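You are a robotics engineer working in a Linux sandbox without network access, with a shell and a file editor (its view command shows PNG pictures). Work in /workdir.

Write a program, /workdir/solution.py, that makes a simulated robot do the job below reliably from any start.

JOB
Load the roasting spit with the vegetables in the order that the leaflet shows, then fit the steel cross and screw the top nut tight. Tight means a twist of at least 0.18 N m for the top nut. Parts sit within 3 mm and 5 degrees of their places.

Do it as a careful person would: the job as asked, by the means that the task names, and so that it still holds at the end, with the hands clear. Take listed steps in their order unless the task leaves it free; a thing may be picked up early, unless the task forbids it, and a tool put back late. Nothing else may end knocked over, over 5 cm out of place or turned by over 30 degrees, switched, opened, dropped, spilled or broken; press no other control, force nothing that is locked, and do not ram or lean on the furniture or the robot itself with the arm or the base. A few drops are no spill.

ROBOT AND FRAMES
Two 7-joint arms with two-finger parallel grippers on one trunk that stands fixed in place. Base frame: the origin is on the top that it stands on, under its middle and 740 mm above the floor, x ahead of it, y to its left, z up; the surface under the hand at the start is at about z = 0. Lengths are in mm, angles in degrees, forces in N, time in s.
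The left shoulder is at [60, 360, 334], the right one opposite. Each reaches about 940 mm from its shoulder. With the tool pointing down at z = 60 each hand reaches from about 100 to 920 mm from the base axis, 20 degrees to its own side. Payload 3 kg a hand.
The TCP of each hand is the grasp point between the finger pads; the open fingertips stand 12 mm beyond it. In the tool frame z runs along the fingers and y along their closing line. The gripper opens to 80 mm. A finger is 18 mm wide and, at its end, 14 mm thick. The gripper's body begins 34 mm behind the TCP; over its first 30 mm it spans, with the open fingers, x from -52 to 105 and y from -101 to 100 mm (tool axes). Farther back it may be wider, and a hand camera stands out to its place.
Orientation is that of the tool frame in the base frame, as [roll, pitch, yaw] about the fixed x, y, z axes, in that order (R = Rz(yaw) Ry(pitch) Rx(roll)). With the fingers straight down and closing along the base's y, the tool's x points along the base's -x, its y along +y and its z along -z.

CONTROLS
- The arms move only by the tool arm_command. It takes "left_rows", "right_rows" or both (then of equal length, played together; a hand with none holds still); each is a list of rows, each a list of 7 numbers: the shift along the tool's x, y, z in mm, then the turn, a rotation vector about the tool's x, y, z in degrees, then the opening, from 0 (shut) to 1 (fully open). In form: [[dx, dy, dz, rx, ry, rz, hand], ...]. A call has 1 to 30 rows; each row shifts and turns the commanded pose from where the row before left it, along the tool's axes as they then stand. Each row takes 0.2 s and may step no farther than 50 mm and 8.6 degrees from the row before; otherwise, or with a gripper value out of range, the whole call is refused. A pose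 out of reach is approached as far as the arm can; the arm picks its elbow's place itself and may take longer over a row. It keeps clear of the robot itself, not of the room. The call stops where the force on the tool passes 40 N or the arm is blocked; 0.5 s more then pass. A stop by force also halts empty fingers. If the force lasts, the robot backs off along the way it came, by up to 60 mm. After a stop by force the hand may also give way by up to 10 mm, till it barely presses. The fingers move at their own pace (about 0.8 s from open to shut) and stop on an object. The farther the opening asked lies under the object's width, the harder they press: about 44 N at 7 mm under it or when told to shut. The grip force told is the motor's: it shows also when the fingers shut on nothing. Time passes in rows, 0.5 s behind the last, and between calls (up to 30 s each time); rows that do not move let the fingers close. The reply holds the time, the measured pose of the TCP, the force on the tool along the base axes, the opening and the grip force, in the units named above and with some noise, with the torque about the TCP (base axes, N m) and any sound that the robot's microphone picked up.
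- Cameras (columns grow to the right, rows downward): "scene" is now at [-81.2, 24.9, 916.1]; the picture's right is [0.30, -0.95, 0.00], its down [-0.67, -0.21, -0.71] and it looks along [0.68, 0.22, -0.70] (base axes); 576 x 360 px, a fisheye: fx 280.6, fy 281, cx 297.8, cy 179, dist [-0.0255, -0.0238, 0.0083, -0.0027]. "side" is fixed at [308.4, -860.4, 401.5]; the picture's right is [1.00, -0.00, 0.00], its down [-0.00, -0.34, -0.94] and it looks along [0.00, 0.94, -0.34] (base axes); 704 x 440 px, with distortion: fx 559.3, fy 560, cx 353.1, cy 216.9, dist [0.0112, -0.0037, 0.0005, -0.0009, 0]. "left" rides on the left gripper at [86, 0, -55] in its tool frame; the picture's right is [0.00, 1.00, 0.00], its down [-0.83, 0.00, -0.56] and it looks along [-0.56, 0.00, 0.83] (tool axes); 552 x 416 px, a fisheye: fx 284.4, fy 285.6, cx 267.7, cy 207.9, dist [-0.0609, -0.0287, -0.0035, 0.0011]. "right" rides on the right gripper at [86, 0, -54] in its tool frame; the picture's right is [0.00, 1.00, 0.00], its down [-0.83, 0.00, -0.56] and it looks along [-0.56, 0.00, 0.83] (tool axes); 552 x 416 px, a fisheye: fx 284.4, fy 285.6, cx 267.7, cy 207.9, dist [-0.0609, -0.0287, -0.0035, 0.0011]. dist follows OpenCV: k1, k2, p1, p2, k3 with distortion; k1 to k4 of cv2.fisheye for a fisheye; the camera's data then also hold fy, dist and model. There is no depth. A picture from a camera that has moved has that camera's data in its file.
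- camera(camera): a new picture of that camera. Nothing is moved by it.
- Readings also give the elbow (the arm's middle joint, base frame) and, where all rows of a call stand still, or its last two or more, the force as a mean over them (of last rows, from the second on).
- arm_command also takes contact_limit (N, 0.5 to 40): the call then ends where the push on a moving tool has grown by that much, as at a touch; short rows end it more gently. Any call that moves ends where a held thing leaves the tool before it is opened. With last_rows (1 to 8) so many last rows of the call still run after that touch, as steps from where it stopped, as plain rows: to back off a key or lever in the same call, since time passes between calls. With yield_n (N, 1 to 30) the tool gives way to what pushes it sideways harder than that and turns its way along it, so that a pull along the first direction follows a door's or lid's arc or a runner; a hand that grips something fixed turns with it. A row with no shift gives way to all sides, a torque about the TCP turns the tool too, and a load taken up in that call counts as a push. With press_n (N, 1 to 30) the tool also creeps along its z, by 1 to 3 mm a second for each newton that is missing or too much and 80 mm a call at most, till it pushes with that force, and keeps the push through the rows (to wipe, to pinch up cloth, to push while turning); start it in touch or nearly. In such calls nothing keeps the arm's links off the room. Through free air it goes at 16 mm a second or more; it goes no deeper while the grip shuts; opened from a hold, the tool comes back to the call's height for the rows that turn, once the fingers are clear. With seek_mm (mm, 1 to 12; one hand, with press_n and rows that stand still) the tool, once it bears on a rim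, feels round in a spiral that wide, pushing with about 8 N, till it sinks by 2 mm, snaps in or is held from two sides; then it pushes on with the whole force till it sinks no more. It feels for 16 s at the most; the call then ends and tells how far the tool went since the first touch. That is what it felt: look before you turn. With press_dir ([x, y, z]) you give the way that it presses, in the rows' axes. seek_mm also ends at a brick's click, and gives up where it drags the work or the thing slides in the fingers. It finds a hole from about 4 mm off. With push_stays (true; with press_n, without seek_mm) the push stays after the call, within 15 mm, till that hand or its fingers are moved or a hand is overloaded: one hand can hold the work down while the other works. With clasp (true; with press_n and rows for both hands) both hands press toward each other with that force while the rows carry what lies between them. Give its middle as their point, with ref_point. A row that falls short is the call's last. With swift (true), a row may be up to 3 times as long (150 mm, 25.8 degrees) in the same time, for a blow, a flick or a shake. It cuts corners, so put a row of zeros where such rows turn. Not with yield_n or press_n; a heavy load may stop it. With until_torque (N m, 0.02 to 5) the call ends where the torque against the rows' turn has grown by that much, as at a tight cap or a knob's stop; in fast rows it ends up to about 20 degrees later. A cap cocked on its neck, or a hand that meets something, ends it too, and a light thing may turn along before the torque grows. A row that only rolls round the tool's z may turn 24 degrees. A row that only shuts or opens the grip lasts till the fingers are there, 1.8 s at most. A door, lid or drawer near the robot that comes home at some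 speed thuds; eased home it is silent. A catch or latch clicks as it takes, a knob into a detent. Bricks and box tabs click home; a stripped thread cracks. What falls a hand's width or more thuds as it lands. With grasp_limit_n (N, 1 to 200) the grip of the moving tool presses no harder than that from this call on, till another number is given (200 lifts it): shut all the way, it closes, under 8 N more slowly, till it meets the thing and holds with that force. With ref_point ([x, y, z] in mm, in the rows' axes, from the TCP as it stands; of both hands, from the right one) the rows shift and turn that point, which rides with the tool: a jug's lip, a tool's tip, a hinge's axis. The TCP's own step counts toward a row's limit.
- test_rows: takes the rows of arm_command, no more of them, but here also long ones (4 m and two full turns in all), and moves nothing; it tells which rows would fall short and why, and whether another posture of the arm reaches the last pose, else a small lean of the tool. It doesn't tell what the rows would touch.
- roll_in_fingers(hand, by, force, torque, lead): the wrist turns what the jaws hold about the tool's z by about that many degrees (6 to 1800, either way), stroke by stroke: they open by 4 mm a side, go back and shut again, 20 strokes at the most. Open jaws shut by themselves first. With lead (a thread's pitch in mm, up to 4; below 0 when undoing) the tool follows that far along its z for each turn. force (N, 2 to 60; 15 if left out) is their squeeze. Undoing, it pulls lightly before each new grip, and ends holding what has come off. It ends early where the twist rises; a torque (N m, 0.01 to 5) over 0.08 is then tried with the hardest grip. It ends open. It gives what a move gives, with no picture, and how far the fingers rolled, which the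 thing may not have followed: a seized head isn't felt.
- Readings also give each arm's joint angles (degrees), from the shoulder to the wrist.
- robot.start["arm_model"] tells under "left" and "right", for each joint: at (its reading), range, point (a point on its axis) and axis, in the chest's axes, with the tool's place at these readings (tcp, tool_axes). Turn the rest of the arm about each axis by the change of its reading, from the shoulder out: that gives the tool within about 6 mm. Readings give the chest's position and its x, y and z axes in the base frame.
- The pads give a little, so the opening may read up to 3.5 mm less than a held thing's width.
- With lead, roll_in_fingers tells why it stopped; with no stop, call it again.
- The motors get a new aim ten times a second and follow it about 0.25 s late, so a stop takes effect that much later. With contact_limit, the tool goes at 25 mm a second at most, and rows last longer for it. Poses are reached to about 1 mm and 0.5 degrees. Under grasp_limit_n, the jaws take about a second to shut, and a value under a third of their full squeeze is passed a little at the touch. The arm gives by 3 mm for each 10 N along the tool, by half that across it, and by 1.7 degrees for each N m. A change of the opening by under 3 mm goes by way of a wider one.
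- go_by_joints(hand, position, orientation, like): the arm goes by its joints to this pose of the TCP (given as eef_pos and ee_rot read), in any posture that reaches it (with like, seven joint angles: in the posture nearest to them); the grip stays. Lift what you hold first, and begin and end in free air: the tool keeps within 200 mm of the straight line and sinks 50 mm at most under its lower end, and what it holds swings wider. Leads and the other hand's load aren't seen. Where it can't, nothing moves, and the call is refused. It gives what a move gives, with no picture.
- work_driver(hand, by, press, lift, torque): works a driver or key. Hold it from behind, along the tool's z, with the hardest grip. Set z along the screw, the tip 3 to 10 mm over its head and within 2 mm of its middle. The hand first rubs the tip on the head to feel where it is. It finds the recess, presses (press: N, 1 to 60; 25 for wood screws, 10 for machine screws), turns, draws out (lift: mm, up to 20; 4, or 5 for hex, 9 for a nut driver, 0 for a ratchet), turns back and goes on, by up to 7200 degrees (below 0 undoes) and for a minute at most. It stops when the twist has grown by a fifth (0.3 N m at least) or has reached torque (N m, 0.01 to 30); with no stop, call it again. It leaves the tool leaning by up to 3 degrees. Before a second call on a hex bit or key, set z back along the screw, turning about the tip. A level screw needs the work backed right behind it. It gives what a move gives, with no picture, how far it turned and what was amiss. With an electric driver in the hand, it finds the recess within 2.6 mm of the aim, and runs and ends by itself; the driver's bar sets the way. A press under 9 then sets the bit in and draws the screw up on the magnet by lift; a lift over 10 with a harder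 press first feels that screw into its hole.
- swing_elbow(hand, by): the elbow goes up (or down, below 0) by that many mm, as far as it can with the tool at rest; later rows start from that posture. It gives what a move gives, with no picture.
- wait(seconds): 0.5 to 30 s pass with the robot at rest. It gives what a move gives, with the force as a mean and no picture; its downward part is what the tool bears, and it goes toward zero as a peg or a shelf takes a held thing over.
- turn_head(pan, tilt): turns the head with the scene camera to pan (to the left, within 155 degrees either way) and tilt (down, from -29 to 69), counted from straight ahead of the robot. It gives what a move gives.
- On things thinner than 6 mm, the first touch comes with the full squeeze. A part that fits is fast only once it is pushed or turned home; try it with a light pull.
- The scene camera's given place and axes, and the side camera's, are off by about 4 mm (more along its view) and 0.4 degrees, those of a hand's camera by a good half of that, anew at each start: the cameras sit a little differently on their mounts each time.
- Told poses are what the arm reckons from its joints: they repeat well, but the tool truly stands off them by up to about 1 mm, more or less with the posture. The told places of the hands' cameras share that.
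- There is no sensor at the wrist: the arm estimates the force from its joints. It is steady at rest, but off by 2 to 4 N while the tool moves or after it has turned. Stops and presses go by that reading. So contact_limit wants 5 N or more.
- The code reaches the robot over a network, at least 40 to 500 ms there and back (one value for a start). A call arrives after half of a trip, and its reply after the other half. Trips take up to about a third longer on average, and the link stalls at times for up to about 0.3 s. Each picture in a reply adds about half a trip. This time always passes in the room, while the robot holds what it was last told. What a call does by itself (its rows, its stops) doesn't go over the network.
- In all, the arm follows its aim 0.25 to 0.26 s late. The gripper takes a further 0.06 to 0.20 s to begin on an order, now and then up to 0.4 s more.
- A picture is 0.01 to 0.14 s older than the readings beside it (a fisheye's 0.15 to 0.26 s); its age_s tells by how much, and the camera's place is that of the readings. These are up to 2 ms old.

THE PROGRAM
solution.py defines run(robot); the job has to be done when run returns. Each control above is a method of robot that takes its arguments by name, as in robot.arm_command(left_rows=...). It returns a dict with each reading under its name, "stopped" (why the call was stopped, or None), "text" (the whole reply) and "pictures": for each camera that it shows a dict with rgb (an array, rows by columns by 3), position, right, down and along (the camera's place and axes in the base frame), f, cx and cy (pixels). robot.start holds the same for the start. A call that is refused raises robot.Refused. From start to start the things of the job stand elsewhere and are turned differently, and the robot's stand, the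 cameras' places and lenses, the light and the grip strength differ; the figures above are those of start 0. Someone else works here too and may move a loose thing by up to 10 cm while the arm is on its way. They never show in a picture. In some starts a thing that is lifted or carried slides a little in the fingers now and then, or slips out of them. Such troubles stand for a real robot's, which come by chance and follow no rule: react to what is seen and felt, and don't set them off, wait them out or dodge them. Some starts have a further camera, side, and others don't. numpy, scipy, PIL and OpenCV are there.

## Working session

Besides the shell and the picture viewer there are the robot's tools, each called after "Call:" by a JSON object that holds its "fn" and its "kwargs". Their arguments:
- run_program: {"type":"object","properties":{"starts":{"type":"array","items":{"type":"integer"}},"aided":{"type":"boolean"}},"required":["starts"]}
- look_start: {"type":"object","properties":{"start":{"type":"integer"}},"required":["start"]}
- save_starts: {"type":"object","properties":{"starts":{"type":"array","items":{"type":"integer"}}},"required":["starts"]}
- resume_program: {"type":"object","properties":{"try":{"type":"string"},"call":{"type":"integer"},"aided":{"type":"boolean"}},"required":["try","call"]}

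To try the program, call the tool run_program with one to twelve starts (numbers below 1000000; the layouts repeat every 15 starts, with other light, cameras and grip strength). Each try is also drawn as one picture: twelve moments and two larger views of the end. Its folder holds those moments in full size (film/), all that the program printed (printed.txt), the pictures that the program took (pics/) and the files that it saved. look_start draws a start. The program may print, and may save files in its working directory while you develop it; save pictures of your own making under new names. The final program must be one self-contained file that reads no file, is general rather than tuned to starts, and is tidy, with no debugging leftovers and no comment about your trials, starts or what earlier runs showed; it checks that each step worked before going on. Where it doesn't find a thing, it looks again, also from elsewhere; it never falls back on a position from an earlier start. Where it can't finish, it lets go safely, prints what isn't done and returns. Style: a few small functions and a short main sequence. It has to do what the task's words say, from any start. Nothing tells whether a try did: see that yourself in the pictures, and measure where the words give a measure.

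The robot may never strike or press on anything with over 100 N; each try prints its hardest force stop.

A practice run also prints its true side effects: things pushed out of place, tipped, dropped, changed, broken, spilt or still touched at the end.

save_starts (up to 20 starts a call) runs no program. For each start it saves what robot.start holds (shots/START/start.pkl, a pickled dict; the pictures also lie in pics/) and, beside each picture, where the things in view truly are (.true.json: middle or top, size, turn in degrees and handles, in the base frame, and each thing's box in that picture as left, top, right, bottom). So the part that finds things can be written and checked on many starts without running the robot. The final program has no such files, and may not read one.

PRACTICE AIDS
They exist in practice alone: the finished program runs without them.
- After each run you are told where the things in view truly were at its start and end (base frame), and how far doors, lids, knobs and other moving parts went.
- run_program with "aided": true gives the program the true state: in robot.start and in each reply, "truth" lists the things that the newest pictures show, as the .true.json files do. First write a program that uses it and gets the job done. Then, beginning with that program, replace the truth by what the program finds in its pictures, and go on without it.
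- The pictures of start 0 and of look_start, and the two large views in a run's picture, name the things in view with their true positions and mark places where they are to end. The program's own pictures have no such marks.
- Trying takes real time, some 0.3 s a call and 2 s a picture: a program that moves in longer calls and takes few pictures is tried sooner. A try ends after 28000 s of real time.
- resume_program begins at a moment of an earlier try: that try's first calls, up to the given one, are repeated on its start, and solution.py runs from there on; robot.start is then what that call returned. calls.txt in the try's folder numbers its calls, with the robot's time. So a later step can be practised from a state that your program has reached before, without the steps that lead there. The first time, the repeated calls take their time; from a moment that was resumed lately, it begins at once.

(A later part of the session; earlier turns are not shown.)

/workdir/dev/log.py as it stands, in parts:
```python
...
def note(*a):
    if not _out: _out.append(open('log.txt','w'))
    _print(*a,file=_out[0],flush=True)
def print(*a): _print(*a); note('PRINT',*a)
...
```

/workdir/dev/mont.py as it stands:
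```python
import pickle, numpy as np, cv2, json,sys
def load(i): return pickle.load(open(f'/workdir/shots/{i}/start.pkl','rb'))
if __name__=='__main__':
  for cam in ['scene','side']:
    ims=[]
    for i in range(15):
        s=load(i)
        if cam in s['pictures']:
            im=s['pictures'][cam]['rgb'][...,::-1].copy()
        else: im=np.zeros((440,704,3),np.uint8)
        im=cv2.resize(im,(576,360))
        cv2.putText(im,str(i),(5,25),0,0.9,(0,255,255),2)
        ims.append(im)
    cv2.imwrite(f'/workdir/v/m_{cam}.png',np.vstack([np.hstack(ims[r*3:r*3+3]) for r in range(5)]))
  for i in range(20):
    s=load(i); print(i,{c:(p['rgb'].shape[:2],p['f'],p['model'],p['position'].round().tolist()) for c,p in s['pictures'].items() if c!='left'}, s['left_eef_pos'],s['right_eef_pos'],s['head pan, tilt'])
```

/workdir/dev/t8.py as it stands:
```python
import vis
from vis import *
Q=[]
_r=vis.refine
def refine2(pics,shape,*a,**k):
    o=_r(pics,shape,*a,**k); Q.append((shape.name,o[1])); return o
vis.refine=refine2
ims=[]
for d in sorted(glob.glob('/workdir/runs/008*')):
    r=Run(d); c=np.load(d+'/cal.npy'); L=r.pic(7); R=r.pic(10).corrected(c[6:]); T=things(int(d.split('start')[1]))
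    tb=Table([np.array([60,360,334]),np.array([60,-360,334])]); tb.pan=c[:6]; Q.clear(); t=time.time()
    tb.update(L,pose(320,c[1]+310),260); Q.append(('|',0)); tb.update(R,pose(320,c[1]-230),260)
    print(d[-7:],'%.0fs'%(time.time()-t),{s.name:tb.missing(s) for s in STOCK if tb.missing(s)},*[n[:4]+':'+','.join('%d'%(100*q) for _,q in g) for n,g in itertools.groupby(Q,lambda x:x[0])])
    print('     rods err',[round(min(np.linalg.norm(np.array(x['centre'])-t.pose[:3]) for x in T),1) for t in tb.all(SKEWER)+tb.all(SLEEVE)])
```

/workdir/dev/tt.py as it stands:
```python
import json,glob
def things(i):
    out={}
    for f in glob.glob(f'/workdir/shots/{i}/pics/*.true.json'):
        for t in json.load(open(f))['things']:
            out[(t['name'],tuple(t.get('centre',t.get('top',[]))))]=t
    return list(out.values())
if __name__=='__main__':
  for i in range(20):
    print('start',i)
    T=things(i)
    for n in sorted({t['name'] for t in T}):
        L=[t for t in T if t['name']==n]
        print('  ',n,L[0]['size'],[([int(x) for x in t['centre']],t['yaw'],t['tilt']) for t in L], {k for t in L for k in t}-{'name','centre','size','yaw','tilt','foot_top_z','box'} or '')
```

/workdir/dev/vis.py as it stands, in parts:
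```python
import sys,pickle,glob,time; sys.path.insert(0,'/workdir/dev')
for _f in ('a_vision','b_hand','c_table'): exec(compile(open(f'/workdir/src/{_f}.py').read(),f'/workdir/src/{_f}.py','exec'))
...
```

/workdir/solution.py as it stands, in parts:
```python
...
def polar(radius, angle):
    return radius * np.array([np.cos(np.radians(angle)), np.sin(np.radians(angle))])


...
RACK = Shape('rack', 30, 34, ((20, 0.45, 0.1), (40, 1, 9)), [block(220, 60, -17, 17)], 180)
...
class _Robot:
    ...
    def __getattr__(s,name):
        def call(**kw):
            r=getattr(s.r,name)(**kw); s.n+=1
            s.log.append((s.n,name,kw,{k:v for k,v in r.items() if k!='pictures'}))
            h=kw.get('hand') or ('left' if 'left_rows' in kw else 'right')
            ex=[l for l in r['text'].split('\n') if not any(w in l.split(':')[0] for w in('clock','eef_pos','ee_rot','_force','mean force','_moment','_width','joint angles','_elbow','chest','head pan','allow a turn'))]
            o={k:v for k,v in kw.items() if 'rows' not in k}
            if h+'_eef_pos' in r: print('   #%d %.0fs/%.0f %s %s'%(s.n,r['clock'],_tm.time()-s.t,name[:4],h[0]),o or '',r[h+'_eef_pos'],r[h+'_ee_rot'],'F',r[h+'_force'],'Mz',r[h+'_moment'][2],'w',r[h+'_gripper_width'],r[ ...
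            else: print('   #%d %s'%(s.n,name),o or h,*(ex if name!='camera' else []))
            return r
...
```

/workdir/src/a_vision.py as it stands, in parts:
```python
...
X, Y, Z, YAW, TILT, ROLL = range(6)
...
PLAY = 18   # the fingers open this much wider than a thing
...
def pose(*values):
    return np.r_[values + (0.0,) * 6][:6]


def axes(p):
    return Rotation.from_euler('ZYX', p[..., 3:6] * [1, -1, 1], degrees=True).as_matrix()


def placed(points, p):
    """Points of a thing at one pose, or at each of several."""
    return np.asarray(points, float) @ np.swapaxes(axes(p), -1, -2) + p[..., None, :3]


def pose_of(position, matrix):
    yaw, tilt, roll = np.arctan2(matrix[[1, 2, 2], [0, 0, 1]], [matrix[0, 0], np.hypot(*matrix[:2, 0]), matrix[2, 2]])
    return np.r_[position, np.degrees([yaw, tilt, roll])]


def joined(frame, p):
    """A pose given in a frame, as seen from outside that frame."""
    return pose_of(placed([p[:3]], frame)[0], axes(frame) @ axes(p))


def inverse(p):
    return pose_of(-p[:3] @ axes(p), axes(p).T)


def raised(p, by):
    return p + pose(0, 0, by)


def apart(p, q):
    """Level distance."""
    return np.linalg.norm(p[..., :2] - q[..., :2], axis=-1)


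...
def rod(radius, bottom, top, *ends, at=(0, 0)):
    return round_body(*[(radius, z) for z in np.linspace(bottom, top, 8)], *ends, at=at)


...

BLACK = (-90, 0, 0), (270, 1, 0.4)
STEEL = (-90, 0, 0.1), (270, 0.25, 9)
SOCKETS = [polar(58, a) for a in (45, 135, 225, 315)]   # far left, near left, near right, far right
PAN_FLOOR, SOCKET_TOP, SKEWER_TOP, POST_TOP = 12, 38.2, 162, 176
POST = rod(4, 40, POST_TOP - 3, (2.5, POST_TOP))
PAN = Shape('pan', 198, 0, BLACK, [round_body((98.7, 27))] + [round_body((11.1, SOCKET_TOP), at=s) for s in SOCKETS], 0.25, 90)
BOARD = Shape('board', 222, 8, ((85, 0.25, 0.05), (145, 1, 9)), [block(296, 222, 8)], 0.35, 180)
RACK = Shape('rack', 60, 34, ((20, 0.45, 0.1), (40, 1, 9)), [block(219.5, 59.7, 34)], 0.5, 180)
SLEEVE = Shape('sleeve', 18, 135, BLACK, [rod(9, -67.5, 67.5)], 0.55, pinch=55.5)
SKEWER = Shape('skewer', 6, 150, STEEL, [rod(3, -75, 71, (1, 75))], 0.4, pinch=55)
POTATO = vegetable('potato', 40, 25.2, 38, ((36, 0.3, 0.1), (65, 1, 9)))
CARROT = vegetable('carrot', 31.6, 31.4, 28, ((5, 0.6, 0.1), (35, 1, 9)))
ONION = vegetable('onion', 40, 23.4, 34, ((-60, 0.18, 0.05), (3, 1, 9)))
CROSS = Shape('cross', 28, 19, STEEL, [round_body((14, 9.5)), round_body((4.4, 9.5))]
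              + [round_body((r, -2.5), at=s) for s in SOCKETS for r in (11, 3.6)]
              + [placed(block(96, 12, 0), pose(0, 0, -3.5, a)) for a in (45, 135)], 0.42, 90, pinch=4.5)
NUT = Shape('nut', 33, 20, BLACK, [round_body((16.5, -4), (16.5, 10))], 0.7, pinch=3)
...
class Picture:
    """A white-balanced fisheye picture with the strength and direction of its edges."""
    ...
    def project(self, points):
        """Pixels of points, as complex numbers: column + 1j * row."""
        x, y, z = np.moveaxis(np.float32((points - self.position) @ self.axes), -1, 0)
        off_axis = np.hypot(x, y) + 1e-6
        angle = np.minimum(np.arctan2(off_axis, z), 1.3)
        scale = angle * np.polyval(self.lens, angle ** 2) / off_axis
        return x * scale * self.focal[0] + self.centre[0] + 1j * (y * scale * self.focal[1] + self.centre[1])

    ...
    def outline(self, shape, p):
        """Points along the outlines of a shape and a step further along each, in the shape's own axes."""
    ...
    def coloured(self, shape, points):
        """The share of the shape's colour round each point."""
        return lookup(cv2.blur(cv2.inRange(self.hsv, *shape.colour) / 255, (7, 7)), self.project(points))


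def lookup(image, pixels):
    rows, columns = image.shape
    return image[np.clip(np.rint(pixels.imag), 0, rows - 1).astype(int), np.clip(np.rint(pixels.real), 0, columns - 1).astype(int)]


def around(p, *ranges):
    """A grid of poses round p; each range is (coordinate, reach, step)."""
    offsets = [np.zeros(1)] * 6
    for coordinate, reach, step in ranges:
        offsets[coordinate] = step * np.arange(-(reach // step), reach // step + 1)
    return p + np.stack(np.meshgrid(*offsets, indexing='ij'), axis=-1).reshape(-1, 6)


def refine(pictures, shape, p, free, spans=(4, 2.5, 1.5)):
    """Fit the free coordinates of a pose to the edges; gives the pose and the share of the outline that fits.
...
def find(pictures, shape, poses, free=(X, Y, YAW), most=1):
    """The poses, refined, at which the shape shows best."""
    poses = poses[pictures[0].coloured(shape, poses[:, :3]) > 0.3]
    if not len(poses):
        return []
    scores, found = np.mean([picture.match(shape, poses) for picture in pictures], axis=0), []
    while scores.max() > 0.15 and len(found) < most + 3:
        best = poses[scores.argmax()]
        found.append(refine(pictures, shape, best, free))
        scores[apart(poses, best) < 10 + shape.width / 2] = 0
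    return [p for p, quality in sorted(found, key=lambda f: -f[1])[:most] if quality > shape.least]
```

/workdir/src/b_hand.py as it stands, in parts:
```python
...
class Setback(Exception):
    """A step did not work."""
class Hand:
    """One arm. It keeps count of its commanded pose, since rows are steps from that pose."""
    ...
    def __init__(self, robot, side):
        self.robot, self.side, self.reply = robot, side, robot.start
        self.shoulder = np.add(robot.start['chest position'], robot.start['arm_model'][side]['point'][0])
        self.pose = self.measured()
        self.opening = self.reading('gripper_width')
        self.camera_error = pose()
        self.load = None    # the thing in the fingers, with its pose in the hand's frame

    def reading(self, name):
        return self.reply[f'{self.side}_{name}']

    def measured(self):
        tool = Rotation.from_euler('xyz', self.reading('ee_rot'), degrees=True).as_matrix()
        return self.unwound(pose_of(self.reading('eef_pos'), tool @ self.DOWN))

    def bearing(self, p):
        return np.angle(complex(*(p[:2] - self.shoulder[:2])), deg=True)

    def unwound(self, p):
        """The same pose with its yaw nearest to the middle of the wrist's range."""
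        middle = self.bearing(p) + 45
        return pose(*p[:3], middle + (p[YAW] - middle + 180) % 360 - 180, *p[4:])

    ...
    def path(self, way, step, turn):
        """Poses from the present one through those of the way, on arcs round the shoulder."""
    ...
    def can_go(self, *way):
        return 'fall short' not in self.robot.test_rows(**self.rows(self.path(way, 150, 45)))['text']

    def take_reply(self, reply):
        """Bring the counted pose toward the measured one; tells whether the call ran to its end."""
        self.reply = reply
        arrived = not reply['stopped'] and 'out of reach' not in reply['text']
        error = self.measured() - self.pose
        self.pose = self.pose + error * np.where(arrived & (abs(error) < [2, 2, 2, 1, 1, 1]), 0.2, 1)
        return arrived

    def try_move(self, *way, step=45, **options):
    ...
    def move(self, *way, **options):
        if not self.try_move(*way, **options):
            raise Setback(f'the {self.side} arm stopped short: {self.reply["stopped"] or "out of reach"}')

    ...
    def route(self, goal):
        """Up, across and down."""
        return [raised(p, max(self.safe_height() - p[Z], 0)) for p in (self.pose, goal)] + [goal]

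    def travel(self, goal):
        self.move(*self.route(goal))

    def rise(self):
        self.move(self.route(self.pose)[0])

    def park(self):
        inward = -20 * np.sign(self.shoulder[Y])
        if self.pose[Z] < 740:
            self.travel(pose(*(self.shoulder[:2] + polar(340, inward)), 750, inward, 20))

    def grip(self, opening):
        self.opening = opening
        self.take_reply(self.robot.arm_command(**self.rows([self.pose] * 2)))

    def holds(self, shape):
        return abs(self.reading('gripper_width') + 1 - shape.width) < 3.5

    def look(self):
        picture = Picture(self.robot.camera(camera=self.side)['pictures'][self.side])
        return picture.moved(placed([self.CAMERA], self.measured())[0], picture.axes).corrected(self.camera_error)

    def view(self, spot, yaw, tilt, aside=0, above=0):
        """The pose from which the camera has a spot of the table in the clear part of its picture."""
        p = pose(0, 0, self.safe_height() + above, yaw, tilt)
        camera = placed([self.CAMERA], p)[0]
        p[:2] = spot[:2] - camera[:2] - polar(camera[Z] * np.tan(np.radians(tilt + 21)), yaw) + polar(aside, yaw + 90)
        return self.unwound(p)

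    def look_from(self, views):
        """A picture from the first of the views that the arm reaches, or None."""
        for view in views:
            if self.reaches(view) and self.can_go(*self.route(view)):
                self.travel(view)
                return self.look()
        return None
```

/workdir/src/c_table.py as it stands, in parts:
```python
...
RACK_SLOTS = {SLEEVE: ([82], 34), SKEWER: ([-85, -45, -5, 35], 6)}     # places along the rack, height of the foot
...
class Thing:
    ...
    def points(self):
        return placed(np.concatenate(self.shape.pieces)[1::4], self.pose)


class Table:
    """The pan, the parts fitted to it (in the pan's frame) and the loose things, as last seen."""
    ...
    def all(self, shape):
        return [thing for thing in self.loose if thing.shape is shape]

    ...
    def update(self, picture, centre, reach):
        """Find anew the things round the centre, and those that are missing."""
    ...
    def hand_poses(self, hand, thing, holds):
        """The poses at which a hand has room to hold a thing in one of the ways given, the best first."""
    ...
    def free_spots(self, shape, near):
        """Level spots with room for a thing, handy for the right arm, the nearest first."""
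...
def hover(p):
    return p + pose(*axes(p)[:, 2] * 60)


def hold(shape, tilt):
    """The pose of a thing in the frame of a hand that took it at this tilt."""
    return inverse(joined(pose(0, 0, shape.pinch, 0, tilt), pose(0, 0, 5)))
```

View /workdir/v/a.png

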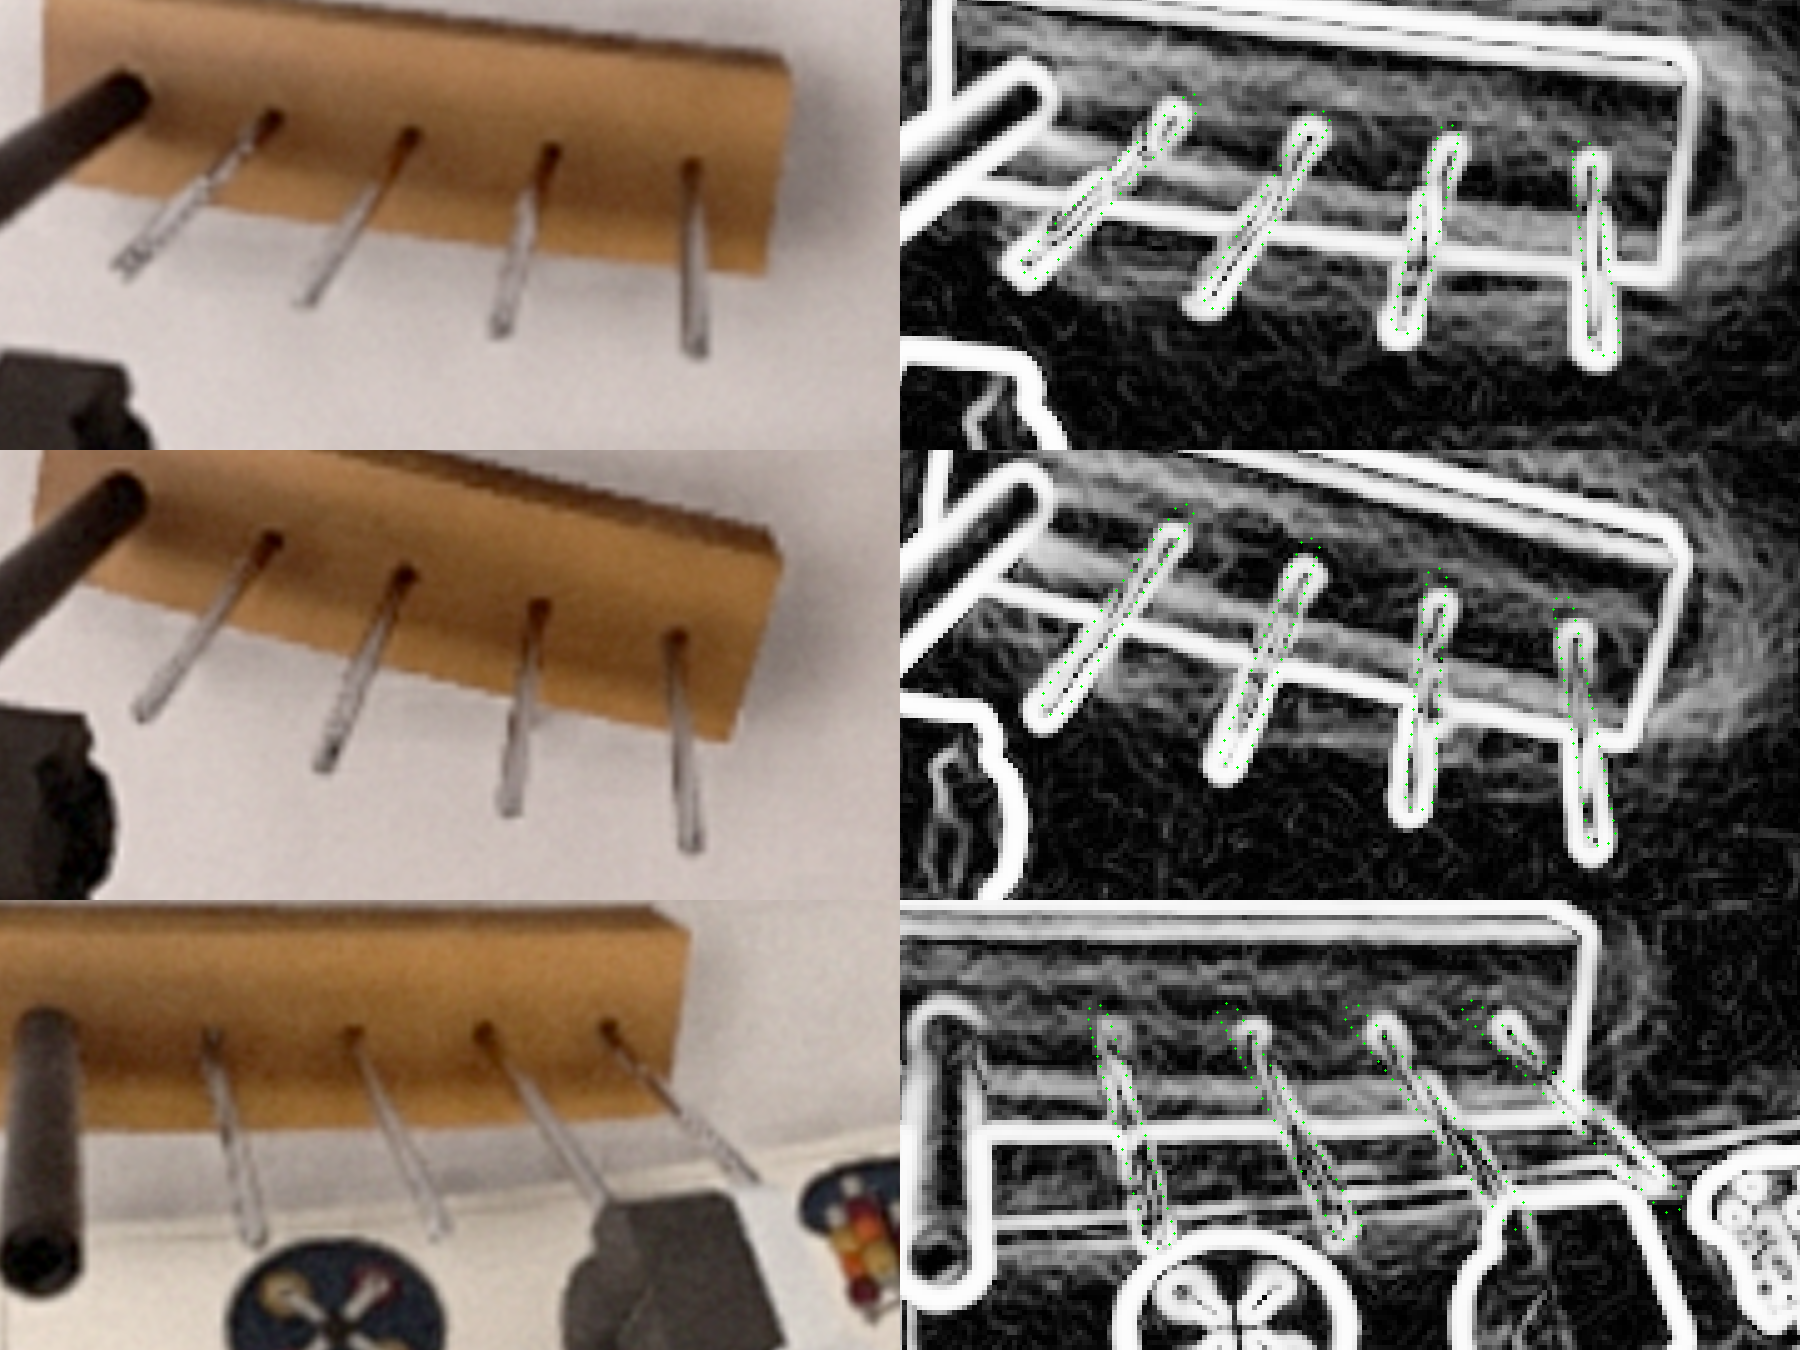

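```bash
cd /workdir && python - <<'E'
s=open('src/a_vision.py').read()
s=s.replace("""BLACK = (-90, 0, 0), (270, 1, 0.4)
STEEL = (-90, 0, 0.1), (270, 0.25, 9)""","""DARK = (-90, 0, 0), (270, 1, 0.45)
BLACK = (-90, 0, 0), (270, 0.4, 0.45)
MIRROR = (-90, 0, 0), (270, 1, 9)""")
s=s.replace("'pan', 198, 0, BLACK","'pan', 198, 0, DARK").replace("STEEL","MIRROR").replace("[rod(3, -75, 71, (1, 75))], 0.4","[rod(3, -75, 71, (1, 75))], 0.25")
s=s.replace('''        return lookup(cv2.blur(cv2.inRange(self.hsv, *shape.colour) / 255, (7, 7)), self.project(points))
''','''        return lookup(cv2.blur(cv2.inRange(self.hsv, *shape.colour) / 255, (7, 7)), self.project(points))

    def filled(self, shape, p):
        """Whether the shape's colour fills most of its outline."""
        inner = np.multiply.outer([0.4, 0.6, 0.8], self.outline(shape, p)[0])
        return self.coloured(shape, placed(inner, p)).mean() > 0.6
''')
s=s.replace('''    return [p for p, quality in sorted(found, key=lambda f: -f[1])[:most] if quality > shape.least]
''','''    found.sort(key=lambda f: -f[1])
    return [p for p, quality in found if quality > shape.least and pictures[0].filled(shape, p)][:most]
''')
open('src/a_vision.py','w').write(s)
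s=open('dev/t8.py').read()
s=s.replace("Q.append((shape.name,o[1]))","Q.append((shape.name,'%d/%d'%(100*o[1],10*pics[0].coloured(shape,placed(np.multiply.outer([0.4, 0.6, 0.8], pics[0].outline(shape, o[0])[0]),o[0])).mean())))").replace("'%d'%(100*q)","str(q)").replace("round(min(","'%.1f'%(min(").replace("for x in T),1)","for x in T))")
s=s.replace("sorted(glob.glob('/workdir/runs/008*'))","sorted(glob.glob('/workdir/runs/008*'))[::2]")
open('dev/t8.py','w').write(s)
E
cd dev; python t8.py
```

```text
_start1 30s {'sleeve': 1} boar:94/7,34/3,36/3,25/2 rack:49/0,48/0,48/0,45/0 pota:66/9,75/9,68/9,68/9 carr:84/9,93/9,93/9,88/9 onio:81/9,82/7,74/9,83/9,22/0,28/0 cros:19/9,21/9,20/9,17/9 nut:42/6,31/5,39/8,33/9 |:0 rack:89/9,61/8,57/8,45/6 slee:90/4 skew:61/9,35/9,54/9,57/9,50/9 cros:64/9,21/9,24/9,21/9 nut:99/9,42/6,68/8,56/8
     rods err ['0.9', '0.6', '1.1', '0.7']
start13 30s {'sleeve': 1, 'carrot': 1} boar:48/7,22/3,21/3 rack:49/0,46/0,46/0,35/0 pota:74/9,75/9,80/9,70/9,32/1 carr:85/8,93/4,80/9,90/9,41/5,39/3,35/4 onio:81/8,77/9,69/9,72/9,36/2,40/2 cros:22/9,25/9,21/9,20/9 nut:49/3,42/4,33/6,44/9 |:0 rack:90/9,62/9,53/8,47/6 slee:77/4 skew:71/9,28/9,59/9,45/9,60/9 carr:27/9,25/9,30/8,30/9 cros:73/9,29/9,25/9,27/9 nut:99/9,37/6,45/7,47/5
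     rods err ['2.9', '1.9', '2.5', '3.3']
_start2 29s {'sleeve': 1, 'carrot': 1} boar:98/7,39/3,34/3 rack:50/0,48/0,47/0,33/0 pota:83/9,80/9,70/9,85/9 carr:85/9,93/3,87/8,86/9,32/2 onio:82/9,82/9,80/7,78/9 cros:26/9,24/9,23/9,25/9 nut:55/5,36/9,32/6,40/9 |:0 rack:89/9,57/8,58/8,44/6 slee:82/4 skew:45/9,59/9,58/9,59/9,54/9 carr:26/8,23/9,26/9,25/8 cros:60/9,29/9,19/9,25/9 nut:99/9,51/8,36/6,44/9
     rods err ['0.7', '1.5', '0.5', '0.1']
_start4 28s {} boar:92/7,30/3,36/3 rack:48/0,50/0,47/0,51/0 pota:76/9,76/9,80/9,85/9 carr:86/9,87/9,89/9,90/8 onio:78/8,77/9,82/9,80/9 cros:29/9,24/9,25/9,21/9 nut:42/6,31/7,29/9,46/7 |:0 rack:87/9,63/9,54/7,48/6 slee:73/6 skew:27/9,50/9,47/9,37/9,33/9 cros:62/9,23/9,24/9,24/9 nut:99/9,41/8,56/8,40/5
     rods err ['3.2', '2.1', '1.8', '0.7', '1.4']
_start6 27s {'sleeve': 1} boar:98/7,36/3,33/3,18/3 rack:50/0,50/0,47/0,47/0 pota:70/9,76/8,68/9,80/8,37/1 carr:98/9,91/9,87/9,86/9,38/5,44/2,44/4 onio:87/7,88/9,82/9,76/9,29/1,40/2 cros:21/9,23/9,21/9,20/9 nut:51/4,45/5,45/3,40/6 |:0 rack:88/9,56/8,52/8,43/5 slee:80/3 skew:24/9,59/9,56/9,58/9,58/9 cros:67/9,26/9,26/9,21/9 nut:99/8,45/4,50/4,38/9
     rods err ['2.3', '1.2', '1.8', '1.2']
_start8 31s {'sleeve': 1} boar:81/7,47/3,30/3 rack:49/0,50/0,47/1,48/0 pota:75/8,71/9,80/8,71/8,44/1,36/1 carr:86/9,84/8,86/9,91/8,48/4,41/5 onio:80/9,81/9,83/8,86/9,29/0 cros:27/9,23/9,23/9,23/9 nut:38/4,40/4,43/4,45/6 |:0 rack:84/9,53/9,49/7,44/6 slee:86/3 skew:37/9,47/9,48/9,44/9,42/9 cros:61/9,25/9,28/9,16/9 nut:97/8,42/5,39/6,41/5
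     rods err ['2.9', '2.5', '2.1', '2.1']
```

```bash
cd /workdir && sed -i "s/'sleeve', 18, 135, BLACK/'sleeve', 18, 135, DARK/; s/((5, 0.6, 0.1), (35, 1, 9))/((5, 0.45, 0.1), (36, 1, 9))/; s/placed(inner, p)).mean() > 0.6/placed(inner, p)).mean() > 0.5/" src/a_vision.py && cat > src/d_job.py <<'E'


# ---------------------------------------------------------------- the job

def leaflet():
    """The parts in the leaflet's order, each at its place in the pan's frame."""
    def part(shape, at, foot):
        return Thing(shape, pose(*at, foot + shape.height / 2))

    parts = [part(SLEEVE, (0, 0), PAN_FLOOR)] + [part(SKEWER, socket, PAN_FLOOR) for socket in SOCKETS]
    for layer in range(3):
        for socket, stack in zip(SOCKETS, [(ONION, CARROT, POTATO), (POTATO, CARROT, ONION)] * 2):
            parts.append(part(stack[layer], socket, SOCKET_TOP + sum(shape.height for shape in stack[:layer])))
    sleeve_top = PAN_FLOOR + SLEEVE.height
    return parts + [part(CROSS, (0, 0), sleeve_top), part(NUT, (0, 0), sleeve_top + CROSS.height)]


class Cook:
    """The right hand fits every part, pointing down. A part that it cannot take so is first set down elsewhere."""

    TILTS = (0, -12, -24, -32, -40, -46)

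    def __init__(self, robot):
        self.robot = robot
        self.left, self.right = self.hands = Hand(robot, 'left'), Hand(robot, 'right')
        self.table = Table([hand.shoulder for hand in self.hands])
        self.hand = self.right

    def use(self, hand):
        if hand is not self.hand:
            self.hand.park()
        self.hand = hand
        return hand

    def look_round(self):
        for hand in self.hands:
            hand.park()
        self.spot_pan()
        self.measure_pan(self.use(self.left), calibrate=True)
        self.survey(self.left, 300)
        self.measure_pan(self.use(self.right), calibrate=True)
        self.survey(self.right, -240)

    def spot_pan(self):
        anywhere = around(pose(300, 100), (X, 210, 5), (Y, 500, 5), (YAW, 45, 5))
        for pan, tilt in (10, 66), (40, 58), (-20, 58):
            self.robot.turn_head(pan=pan, tilt=tilt)
            self.robot.wait(seconds=0.5)
            picture = Picture(self.robot.camera(camera='scene')['pictures']['scene'])
            for self.table.pan in find([picture], replace(PAN, least=0.6), anywhere):
                return
        raise Setback('the pan is not to be seen')

    def measure_pan(self, hand, calibrate=False):
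        """Fit the pan to pictures from several sides and, to calibrate, the mount of the hand's camera too."""
        table = self.table
        skewers = [part.points() for part in table.fitted if part.shape is SKEWER]
        spit = replace(PAN, pieces=PAN.pieces + (skewers or [POST]))
        for _ in range(3):
            pictures = [hand.look_from(hand.view(table.pan, hand.bearing(table.pan) + yaw, t, aside, above) for t in (tilt, -35, 20))
                        for yaw, tilt, aside, above in ((0, -15, 0, 150), (-65, 0, 50, 0), (60, 0, -50, 0), (140, 0, 0, 0))]
            pictures = [picture for picture in pictures if picture]
            for pan in find(pictures[:1], spit, around(table.pan, (X, 120, 4), (Y, 120, 4), (YAW, 45, 4))):
                if calibrate:
                    fit, quality = refine(pictures, spit, np.r_[pan, pose()], (X, Y, YAW, *range(6, 12)), (9, 6, 4, 2.5, 1.5, 1.5))
                else:
                    fit, quality = refine(pictures, PAN, refine(pictures, spit, pan, (X, Y, YAW))[0], (X, Y))
                note('pan', fit, quality)
                if quality > (0.65 if calibrate else PAN.least):
                    table.pan, hand.camera_error = fit[:6], fit[6:] if calibrate else hand.camera_error
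                    return
        raise Setback('the pan cannot be measured')

    def survey(self, hand, across):
        """Look down on the table beside the pan."""
        centre = self.table.pan + pose(20, across)
        picture = hand.look_from(hand.view(centre, yaw, tilt, above=110) for yaw in (0, hand.bearing(centre)) for tilt in (-20, 0, -35))
        if picture:
            self.table.update(picture, centre, 260)

    def search(self, shape):
        for hand, across in (self.right, -240), (self.right, 0), (self.left, 300), (self.left, 100), (self.right, -420):
            if not self.table.all(shape):
                self.survey(self.use(hand), across)

    def plan_grasp(self, shape):
        """The hand, the thing of this kind and the hand's pose that make the easiest grasp."""
        self.search(shape)
        things = sorted(self.table.all(shape), key=lambda thing: apart(thing.pose, self.right.shoulder))
        for tilt, hand, thing in itertools.product(self.TILTS, (self.right, self.left), things):
            for grasp in self.table.hand_poses(hand, thing, [hold(shape, tilt)])[:3]:
                if self.use(hand).can_go(*hand.route(hover(grasp)), grasp):
                    return hand, thing, grasp
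        raise Setback(f'no {shape.name} is {"within reach" if things else "to be seen"}')

    def pick(self, shape):
        hand, thing, grasp = self.plan_grasp(shape)
        note('PICK', shape.name, hand.side, thing.pose, grasp)
        hand.opening = shape.width + PLAY
        from_aside = hand.look_from(hand.view(thing.pose, grasp[YAW] - turn, grasp[TILT], aside)
                                    for turn, aside in ((20, 80), (-20, -80), (50, 0), (-50, 0), (0, 0)))
        self.table.update(from_aside, thing.pose, 130)
        same = [other for other in self.table.all(shape) if apart(other.pose, thing.pose) < 12]
        grasps = self.table.hand_poses(hand, same[0], [hold(shape, joined(inverse(thing.pose), grasp)[TILT])]) if same else []
        grasps = [p for p in grasps if abs(p[YAW] - grasp[YAW]) < 10]
        if not grasps:
            raise Setback(f'things have moved round the {shape.name}')
        thing, grasp = same[0], grasps[0]
        hand.travel(hover(grasp))
        offset = joined(inverse(thing.pose), grasp)
        self.table.loose.remove(thing)
        thing.pose = pinpoint([hand.look(), from_aside], thing)
        note('pinpoint', thing.pose)
        grasp = hand.unwound(joined(thing.pose, offset))
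        hand.move(hover(grasp), (hover(grasp) * 2 + grasp) / 3)
        hand.move(grasp, step=5, contact_limit=12)
        hand.grip(0)
        if not hand.holds(shape):
            raise Setback(f'the fingers missed the {shape.name}')
        hand.load = Thing(shape, squared(joined(inverse(hand.measured()), thing.pose), shape))
        note('load', hand.load.pose)
        foot = joined(thing.pose, pose(0, 0, -shape.height / 2))
        hand.move(hand.unwound(joined(raised(pose(*foot[:4]), shape.height / 2), offset)))

    def set_down(self, hand):
        shape = hand.load.shape
        hand.rise()
        for spot in self.table.free_spots(shape, hand.pose)[:60]:
            thing = Thing(shape, spot)
            goals = self.table.hand_poses(hand, thing, [hand.load.pose])
            if goals and self.table.hand_poses(self.right, thing, [hold(shape, 0)]) and hand.can_go(*hand.route(goals[0])):
                note('SET DOWN', spot, goals[0])
                hand.travel(raised(goals[0], 15))
                if self.load_has_slid(hand, hand.look()):
                    return
                hand.try_move(raised(goals[0], 0.5), step=3, contact_limit=8)
                self.let_go(hand)
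                self.table.loose.append(thing)
                return
        raise Setback(f'there is no room to set the {shape.name} down')

    def let_go(self, hand):
        hand.grip(hand.load.shape.width + PLAY)
        hand.load = None
        hand.move(hover(hand.pose), hand.route(hover(hand.pose))[1], step=25)

    def load_has_slid(self, hand, picture):
        """Compare the held thing with where it was in the fingers, and take note of a change."""
        shape, was = hand.load.shape, hand.load.pose
        if not hand.holds(shape):
            raise Setback(f'the {shape.name} slipped out of the fingers')
        to_hand = inverse(hand.measured())
        picture = picture.moved(placed([picture.position], to_hand)[0], axes(to_hand) @ picture.axes)
        note('held', shape.name, was, *refine([picture], shape, was, (X, Y, Z, TILT, ROLL)))
        return False

    def insert(self, part):
        """Put the held part in its place; False if it must be aimed anew."""
        hand, shape = self.right, part.shape
        seat = joined(self.table.pan, part.pose)
        spike = POST_TOP if shape in (SLEEVE, CROSS, NUT) else SKEWER_TOP
        stroke = (SOCKET_TOP if shape is SKEWER else spike) - (seat[Z] - shape.height / 2)
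        short = max(spike - 29 - (seat[Z] - hand.load.pose[Z]), 0.5)    # keeps the palm off the spike
        goals = self.table.hand_poses(hand, Thing(shape, raised(seat, short)), [hand.load.pose])
        goal = next((p for p in goals[:6] if hand.can_go(*hand.route(p))), None)
        if goal is None:
            raise Setback(f'the place of the {shape.name} is out of reach')
        note('INSERT', shape.name, seat, goal)
        above = raised(goal, stroke - short + 8)
        hand.travel(raised(above, 15))
        picture = hand.look()
        if self.load_has_slid(hand, picture) or self.pan_has_moved(picture):
            return False
        hand.move(above)
        lower(hand, goal, slack=9 if shape is NUT else 3)
        if shape is NUT:
            tighten(hand)
        self.let_go(hand)
        return True

    def pan_has_moved(self, picture):
        seen, quality = refine([picture], PAN, self.table.pan, (X, Y))
        note('pan check', seen - self.table.pan, quality)
        moved = quality < PAN.least or apart(seen, self.table.pan) > 1.2
        if moved:
            self.measure_pan(self.right)
        return moved

    def is_seated(self, part):
        hand = self.use(self.right)
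        for turn in 0, 90, -90:
            seat = joined(self.table.pan, part.pose)
            picture = hand.look_from([hand.view(seat, hand.pose[YAW] + turn, 0)])
            if picture:
                seen, quality = refine([picture], part.shape, seat, (X, Y, YAW), (6, 4, 2.5, 1.5))
                note('seated', seen - seat, quality, picture.filled(part.shape, seen))
                if quality > 0.3 and picture.filled(part.shape, seen):
                    return True
        return False

    def back_off(self):
        hand = self.hand
        if hand.load and not hand.holds(hand.load.shape):
            hand.load = None
        if not hand.load and not hand.opening:
            hand.grip(hand.reading('gripper_width') + PLAY)
        hand.rise()

    def fit(self, part):
        for _ in range(12):
            try:
                if not self.hand.load:
                    self.pick(part.shape)
                elif self.hand is self.left or abs(self.hand.load.pose[TILT]) > 8:
                    self.set_down(self.hand)
                elif self.insert(part) and self.is_seated(part):
                    self.table.fitted.append(part)
                    return
            except Setback as setback:
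                print(f'{part.shape.name}: {setback}')
                self.back_off()
        raise Setback(f'the {part.shape.name} could not be fitted')


def pinpoint(pictures, thing):
    """The exact pose of a thing in two close pictures."""
    if thing.shape in RACK_SLOTS:
        found = find(pictures, thing.shape, around(thing.pose, (X, 4, 1), (Y, 4, 1), (TILT, 3, 0.7), (ROLL, 3, 0.7)), (X, Y, TILT, ROLL))
    else:
        found = find(pictures, thing.shape, around(thing.pose, (X, 5, 1), (Y, 5, 1), (Z, 8, 2)), (X, Y, Z, YAW))
    if not found:
        raise Setback(f'the {thing.shape.name} is no longer where it was')
    return found[0]


def squared(p, shape):
    """The pose of a thing in the hand once the fingers have centred it."""
    up = axes(p)[:, 2]
    return joined(pose(p[X], 0, p[Z], 0, np.degrees(np.arctan2(-up[X], up[Z]))), pose(0, 0, 0, (p[YAW] + 45) % 90 - 45 if shape.period else 0))


def lower(hand, goal, slack):
    """Lower the held part to the goal, feeling for the hole where it bears on a rim."""
    for _ in range(3):
        if hand.pose[Z] < goal[Z] + slack or hand.try_move(goal, step=4, contact_limit=9) or hand.pose[Z] < goal[Z] + slack:
            return
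        hand.try_move(hand.pose, press_n=8, seek_mm=4)
        goal = pose(*hand.pose[:2], *goal[2:])
    raise Setback(f'the {hand.load.shape.name} does not go home')


def tighten(hand):
    hand.try_move(hand.pose, press_n=6)
    for _ in range(5):
        hand.take_reply(hand.robot.roll_in_fingers(hand=hand.side, by=1080, force=20, torque=0.3, lead=1.25))
        if 'rose to the torque' in hand.reply['text']:
            return
    raise Setback('the nut does not get tight')


def run(robot):
    cook, parts = Cook(robot), leaflet()
    try:
        cook.look_round()
        for part in parts:
            cook.fit(part)
        print('Done: the spit is loaded and its nut is tight.')
    except (Setback, robot.Refused) as trouble:
        print(f'Stopped: {trouble}. Not fitted:', ', '.join(part.shape.name for part in parts[len(cook.table.fitted):]))
    cook.hand.park()
E
cat > mk.sh <<'E'
#!/bin/sh
cd /workdir; cat src/a_vision.py src/b_hand.py src/c_table.py src/d_job.py $* dev/log.py > solution.py; python -m py_compile solution.py
E
chmod +x mk.sh; ./mk.sh; which pyflakes flake8 pycodestyle; python -c "import pyflakes"
```

```text
which: no pyflakes in (/usr/local/sbin:/usr/local/bin:/usr/sbin:/usr/bin:/sbin:/bin)
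which: no flake8 in (/usr/local/sbin:/usr/local/bin:/usr/sbin:/usr/bin:/sbin:/bin)
which: no pycodestyle in (/usr/local/sbin:/usr/local/bin:/usr/sbin:/usr/bin:/sbin:/bin)
Traceback (most recent call last):
  File "<string>", line 1, in <module>
    import pyflakes
ModuleNotFoundError: No module named 'pyflakes'
```

```bash
cd /workdir && python - <<'E'
s=open('src/d_job.py').read()
s=s.replace("0.5)    # keeps the palm off the spike","7 if shape is NUT else 0.5)    # keeps the palm off the spike").replace("lower(hand, goal, slack=9 if shape is NUT else 3)","lower(hand, goal)").replace("def lower(hand, goal, slack)","def lower(hand, goal, slack=3)")
open('src/d_job.py','w').write(s)
E
./mk.sh; cat > dev/fake.py <<'E'
import sys,os,time; sys.path.insert(0,'/workdir/dev'); os.makedirs('/tmp/fk',exist_ok=True); os.chdir('/tmp/fk')
from mont import load as load_start
from tt import things
exec(compile(open('/workdir/solution.py').read(),'/workdir/solution.py','exec'))
EX={0:((424,-297,80),(250,-200,10),(233,-335)),1:((398,-317,83),(204,-228,33),(239,-348)),11:((425,-259,93),(202,-217,12),(292,-404)),13:((424,-297,76),(212,-208,-24),(320,-338)),14:((402,-306,93),(261,-260,9),(160,-260)),2:((419,-268,80),(167,-229,2),(264,-321)),3:((398,-254,99),(194,-211,-25),(221,-337)),4:((425,-176,89),(183,-227,25),(241,-338)),5:((434,-299,93),(293,-205,-1),(364,-325)),6:((411,-273,76),(141,-92,4),(205,-296)),7:((430,20,93),(249,47,-8),(252,-73)),8:((411,28,74),(225,71,-21),(196,-72)),9:((401,-86,86),(210,-35,26),(172,-145))}
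COL=dict(pan=(30,40,70),board=(70,150,70),rack=(170,110,50),sleeve=(30,28,26),skewer=(130,130,130),potato=(190,150,60),carrot=(230,120,20),onion=(110,20,60),cross=(150,150,150),nut=(30,30,30))
class Fake:
    class Refused(Exception): pass
    def __init__(s,i):
        s.start=load_start(i); T=things(i); s.st={k:v for k,v in s.start.items() if k.startswith(('left','right'))}; s.clock=0
        g=lambda n:[np.array(t['centre']) for t in T if n in t['name']]
        pan=[t for t in T if 'pan' in t['name']][0]; s.pan=pose(*pan['centre'][:2],0,pan['yaw']+90)
        on=np.array(sorted(g('onion'),key=lambda p:p[1])); d=(on[-1]-on[0]); yaw=np.degrees(np.arctan2(d[1],d[0])); back=np.r_[polar(74,yaw+90),0]
        s.T=[Thing(BOARD,pose(*(on.mean(0)+back)[:2],4,yaw))]
        for k,sh in enumerate((ONION,CARROT,POTATO)):
            for o in on:
                p=o+k*back; c=[x for x in g(sh.name) if apart(x,p)<30]; s.T.append(Thing(sh,pose(*(c[0] if c else p)[:2],8+sh.height/2)))
        r,c,n=EX.get(i,EX[0]); r=pose(r[0],r[1],17,r[2]+180)
        s.T+=[Thing(RACK,r),Thing(CROSS,pose(*c[:2],9.5,c[2])),Thing(NUT,pose(*n,10)),Thing(SLEEVE,joined(r,pose(82,0,84.5)))]+[Thing(SKEWER,joined(r,pose(x,0,64,0,1,1))) for x in(-85,-45,-5,35)]
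        s.held={}; s.lifts=0; s.hook=lambda s,h:None
    def tool(s,h): return Rotation.from_euler('xyz',s.st[h+'_ee_rot'],degrees=True).as_matrix()
    def hp(s,h): return pose_of(s.st[h+'_eef_pos'],s.tool(h)@Hand.DOWN)
    def rep(s,text='',stopped=None): return dict(s.st,text=text,stopped=stopped,clock=s.clock)
    def turn_head(s,**k): return s.rep()
    wait=turn_head
    def test_rows(s,**k):
        assert all(len(v)<=30 for v in k.values()); return dict(text='')
    def roll_in_fingers(s,hand,**k):
        t,_=s.held.pop(hand); t.pose[Z]=176; s.st[hand+'_gripper_width']=41; return s.rep('stopped: the twist at the wrist rose to the torque asked for')
    def arm_command(s,**k):
        h='left' if 'left_rows' in k else 'right'; rows=np.array(k[h+'_rows']); assert len(rows)<=30
        for r in rows:
            assert np.linalg.norm(r[:3])<=50 and np.linalg.norm(r[3:6])<=8.6 and 0<=r[6]<=1
            R=s.tool(h); s.st[h+'_eef_pos']=(s.st[h+'_eef_pos']+R@r[:3]).round(2).tolist(); s.st[h+'_ee_rot']=(Rotation.from_matrix(R)*Rotation.from_rotvec(r[3:6],degrees=True)).as_euler('xyz',degrees=True).round(2).tolist(); s.clock+=.2
            p=s.hp(h)
            if r[6]==0 and h not in s.held and s.st[h+'_gripper_width']>0:
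                for t in s.T:
                    l=joined(inverse(t.pose),p)
                    if t.shape not in(BOARD,RACK) and np.hypot(*l[:2])<12 and abs(l[Z])<t.shape.height/2+5: s.held[h]=(t,joined(inverse(p),t.pose)); s.lifts+=1
            if h in s.held and r[6]>0: del s.held[h]
            s.st[h+'_gripper_width']=s.held[h][0].shape.width-1 if h in s.held else r[6]*80
            if h in s.held:
                s.held[h][0].pose=joined(p,s.held[h][1])
                if s.hook(s,h): s.st[h+'_gripper_width']=0; return s.rep(stopped='the thing left the tool')
        s.clock+=.5; return s.rep()
    def camera(s,camera):
        d=dict(s.start['pictures'][camera])
        if camera=='scene': A=axes(pose(0,0,0,10,24))@np.array([[0,-1,0],[-1,0,0],[0,0,-1.]]); d['position']=np.array([-20,0,900.])
        else:
            A=s.tool(camera)@np.array([[0,1,0],[-.83,0,-.56],[-.56,0,.83]]).T; d['position']=placed([Hand.CAMERA],s.hp(camera))[0]
        d['right'],d['down'],d['along']=A.T; pic=Picture(d); im=np.full(d['rgb'].shape,215,np.uint8); polys=[]
        for t in s.T+[Thing(replace(PAN,pieces=PAN.pieces+[POST]),s.pan)]:
            for j,pc in enumerate(t.shape.pieces):
                w=placed(pc,t.pose); px=pic.project(w); c=np.array(COL[t.shape.name])*(1 if j==0 else 1.3 if j%2 else .6)
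                if t.shape.name=='pan' and j: c=(170,170,170)
                polys.append((w[:,2].max()+j*.01,cv2.convexHull(np.int32(np.c_[px.real,px.imag]*16*3+16)),c))
        im=im.repeat(3,0).repeat(3,1)
        for _,p,c in sorted(polys,key=lambda x:x[0]): cv2.fillConvexPoly(im,p,[float(x) for x in c],8,4)
        d['rgb']=np.uint8(np.clip(cv2.resize(im,None,fx=1/3,fy=1/3,interpolation=cv2.INTER_AREA)+np.random.randn(*d['rgb'].shape)*3,0,255)); return dict(pictures={camera:d},text='')
if __name__=='__main__':
    for i in map(int,sys.argv[1:]):
        f=Fake(i); t=time.time(); _out.clear(); run(f); os.rename('log.txt',f'log{i}.txt'); _print('layout',i,'clock %.0f'%f.clock,'lifts',f.lifts,'cpu %.0f'%(time.time()-t))
E
OMP_NUM_THREADS=1 python dev/fake.py 1 2>&1 | tail -20; grep -v '^   #' /tmp/fk/log1.txt | head -40
```

```text
onion: no onion is to be seen
onion: no onion is to be seen
Stopped: the onion could not be fitted. Not fitted: onion, potato, onion, potato, carrot, carrot, carrot, carrot, potato, onion, potato, onion, cross, nut
layout 1 clock 350 lifts 10 cpu 143
pan [271.  -25.1   0.   -9.    0.    0.   -0.   -0.1   0.3  -0.   -0.    0. ] 0.9601677332307937
pan [271.  -25.    0.   -9.    0.    0.   -0.   -0.1   0.4  -0.   -0.   -0. ] 0.9745917929621862
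PICK sleeve right [ 387.8 -398.3  101.5   83.     0.     0.1] [ 387.9 -398.3  162.    53.    -0.     0.1]
pinpoint [ 388.  -398.4  101.5   83.     0.    -0. ]
load [  0.3   0.  -60.5   0.   -0.    0. ]
INSERT sleeve [271.  -25.   79.5  -9.    0.    0. ] [271.  -25.2 147.   81.    0.    0. ]
held sleeve [  0.3   0.  -60.5   0.   -0.    0. ] [  0.   -0.2 -60.5   0.    0.1   0. ] 0.9677998607130729
pan check [-0.  0.  0.  0.  0.  0.] 0.9747445074492261
seated [ 0.5  2.   0.  -0.1  0.   0. ] 0.7958233795658092 True
PICK skewer right [ 394.4 -352.2   81.    83.    -1.4   -1.7] [ 392.8 -350.6  140.9   53.    -0.3   -2.1]
pinpoint [ 393.8 -351.7   81.    82.9   -0.9   -1. ]
load [ -0.    0.  -59.9   0.   -0.    0. ]
INSERT skewer [317.9   9.1  87.   -9.    0.    0. ] [317.9   9.1 147.4  66.    0.    0. ]
held skewer [ -0.    0.  -59.9   0.   -0.    0. ] [ -1.2  -0.  -59.3   0.    0.5  -0. ] 0.9816845059810004
pan check [0. 0. 0. 0. 0. 0.] 0.8451307980220406
seated [ 0.1  0.3  0.  -0.1  0.   0. ] 0.9715402318483115 True
PICK skewer right [ 398.3 -311.5   81.    83.    -0.8   -0.9] [ 397.5 -310.6  141.    53.    -0.2   -1.2]
pinpoint [ 398.7 -312.    81.    82.9   -0.9   -1.1]
load [  0.1   0.  -60.1   0.    0.    0. ]
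INSERT skewer [236.9  21.9  87.   -9.    0.    0. ] [236.9  21.9 147.6 111.   -0.    0. ]
held skewer [  0.1   0.  -60.1   0.    0.    0. ] [ -1.2   0.1 -59.4   0.    0.6   0. ] 0.9674568391184689
pan check [-0.1  0.1  0.   0.   0.   0. ] 0.8708689408915476
seated [-0.3  0.2  0.  -0.1  0.   0. ] 0.9565261566210121 True
PICK skewer right [ 403.2 -271.8   81.    83.    -0.7   -0.8] [ 402.4 -271.   141.    53.    -0.2   -1.1]
pinpoint [ 403.6 -272.2   81.    83.    -0.9   -1. ]
load [ -0.1   0.  -60.1   0.   -0.    0. ]
INSERT skewer [224.1 -59.1  87.   -9.    0.    0. ] [224.1 -59.  147.6  66.    0.    0. ]
held skewer [ -0.1   0.  -60.1   0.   -0.    0. ] [ -1.4   0.  -59.4   0.    0.5  -0. ] 0.9674329191168058
pan check [-0.1 -0.1  0.   0.   0.   0. ] 0.8772386502675331
seated [ 0.1  0.2  0.  -0.1  0.   0. ] 0.9718336837724929 True
PICK skewer right [ 407.1 -233.    81.    83.    -1.4   -0.1] [ 407.2 -231.5  141.    38.    -1.    -1.1]
pinpoint [ 408.4 -232.6   81.    83.    -0.9   -1.1]
load [  0.1   0.  -60.1   0.    0.    0. ]
INSERT skewer [305.1 -71.9  87.   -9.    0.    0. ] [305.1 -72.  147.6 111.   -0.    0. ]
held skewer [  0.1   0.  -60.1   0.    0.    0. ] [ -2.4  -0.  -58.5   0.    1.1  -0. ] 0.895819300286275
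pan check [ 0.  -0.1  0.   0.   0.   0. ] 0.8431257858913979
seated [-0.1  0.2  0.  -0.1  0.   0. ] 0.9584825408940972 True
PICK onion right [311.  168.1  25.   -0.3   0.    0. ] [311.  168.1  30.  104.7   0.    0. ]
pinpoint [311.  168.   24.9  -1.2   0.    0. ]
load [-0.   0.  -5.1  0.  -0.   0. ]
```

```bash
cd /workdir; grep -v '^   #' /tmp/fk/log1.txt | sed -n 41,50p
```

```text
INSERT onion [317.9   9.1  55.2  -9.    0.    0. ] [318.    9.1 133.   36.    0.    0. ]
held onion [-0.   0.  -5.1  0.  -0.   0. ] [-0.1 -0.1 -5.2  0.   0.2  0. ] 0.9714112047263453
pan check [0.1 0.  0.  0.  0.  0. ] 0.7984559046830275
seated [-1.2 -2.7  0.  -0.   0.   0. ] 0.13708809107966458 False
seated [-3.6  2.7  0.   0.2  0.   0. ] 0.1681875058752021 False
seated [-3.  -0.9  0.   0.1  0.   0. ] 0.14869063413368658 False
PICK onion right [334.9 239.9  25.   -0.4   0.    0. ] [334.9 239.9  30.  104.6   0.    0. ]
pinpoint [335.  240.   24.9  -1.1   0.    0. ]
load [-0.  0. -5.  0.  0.  0.]
INSERT onion [317.9   9.1  55.2  -9.    0.    0. ] [317.9   9.1 133.   36.   -0.    0. ]
```

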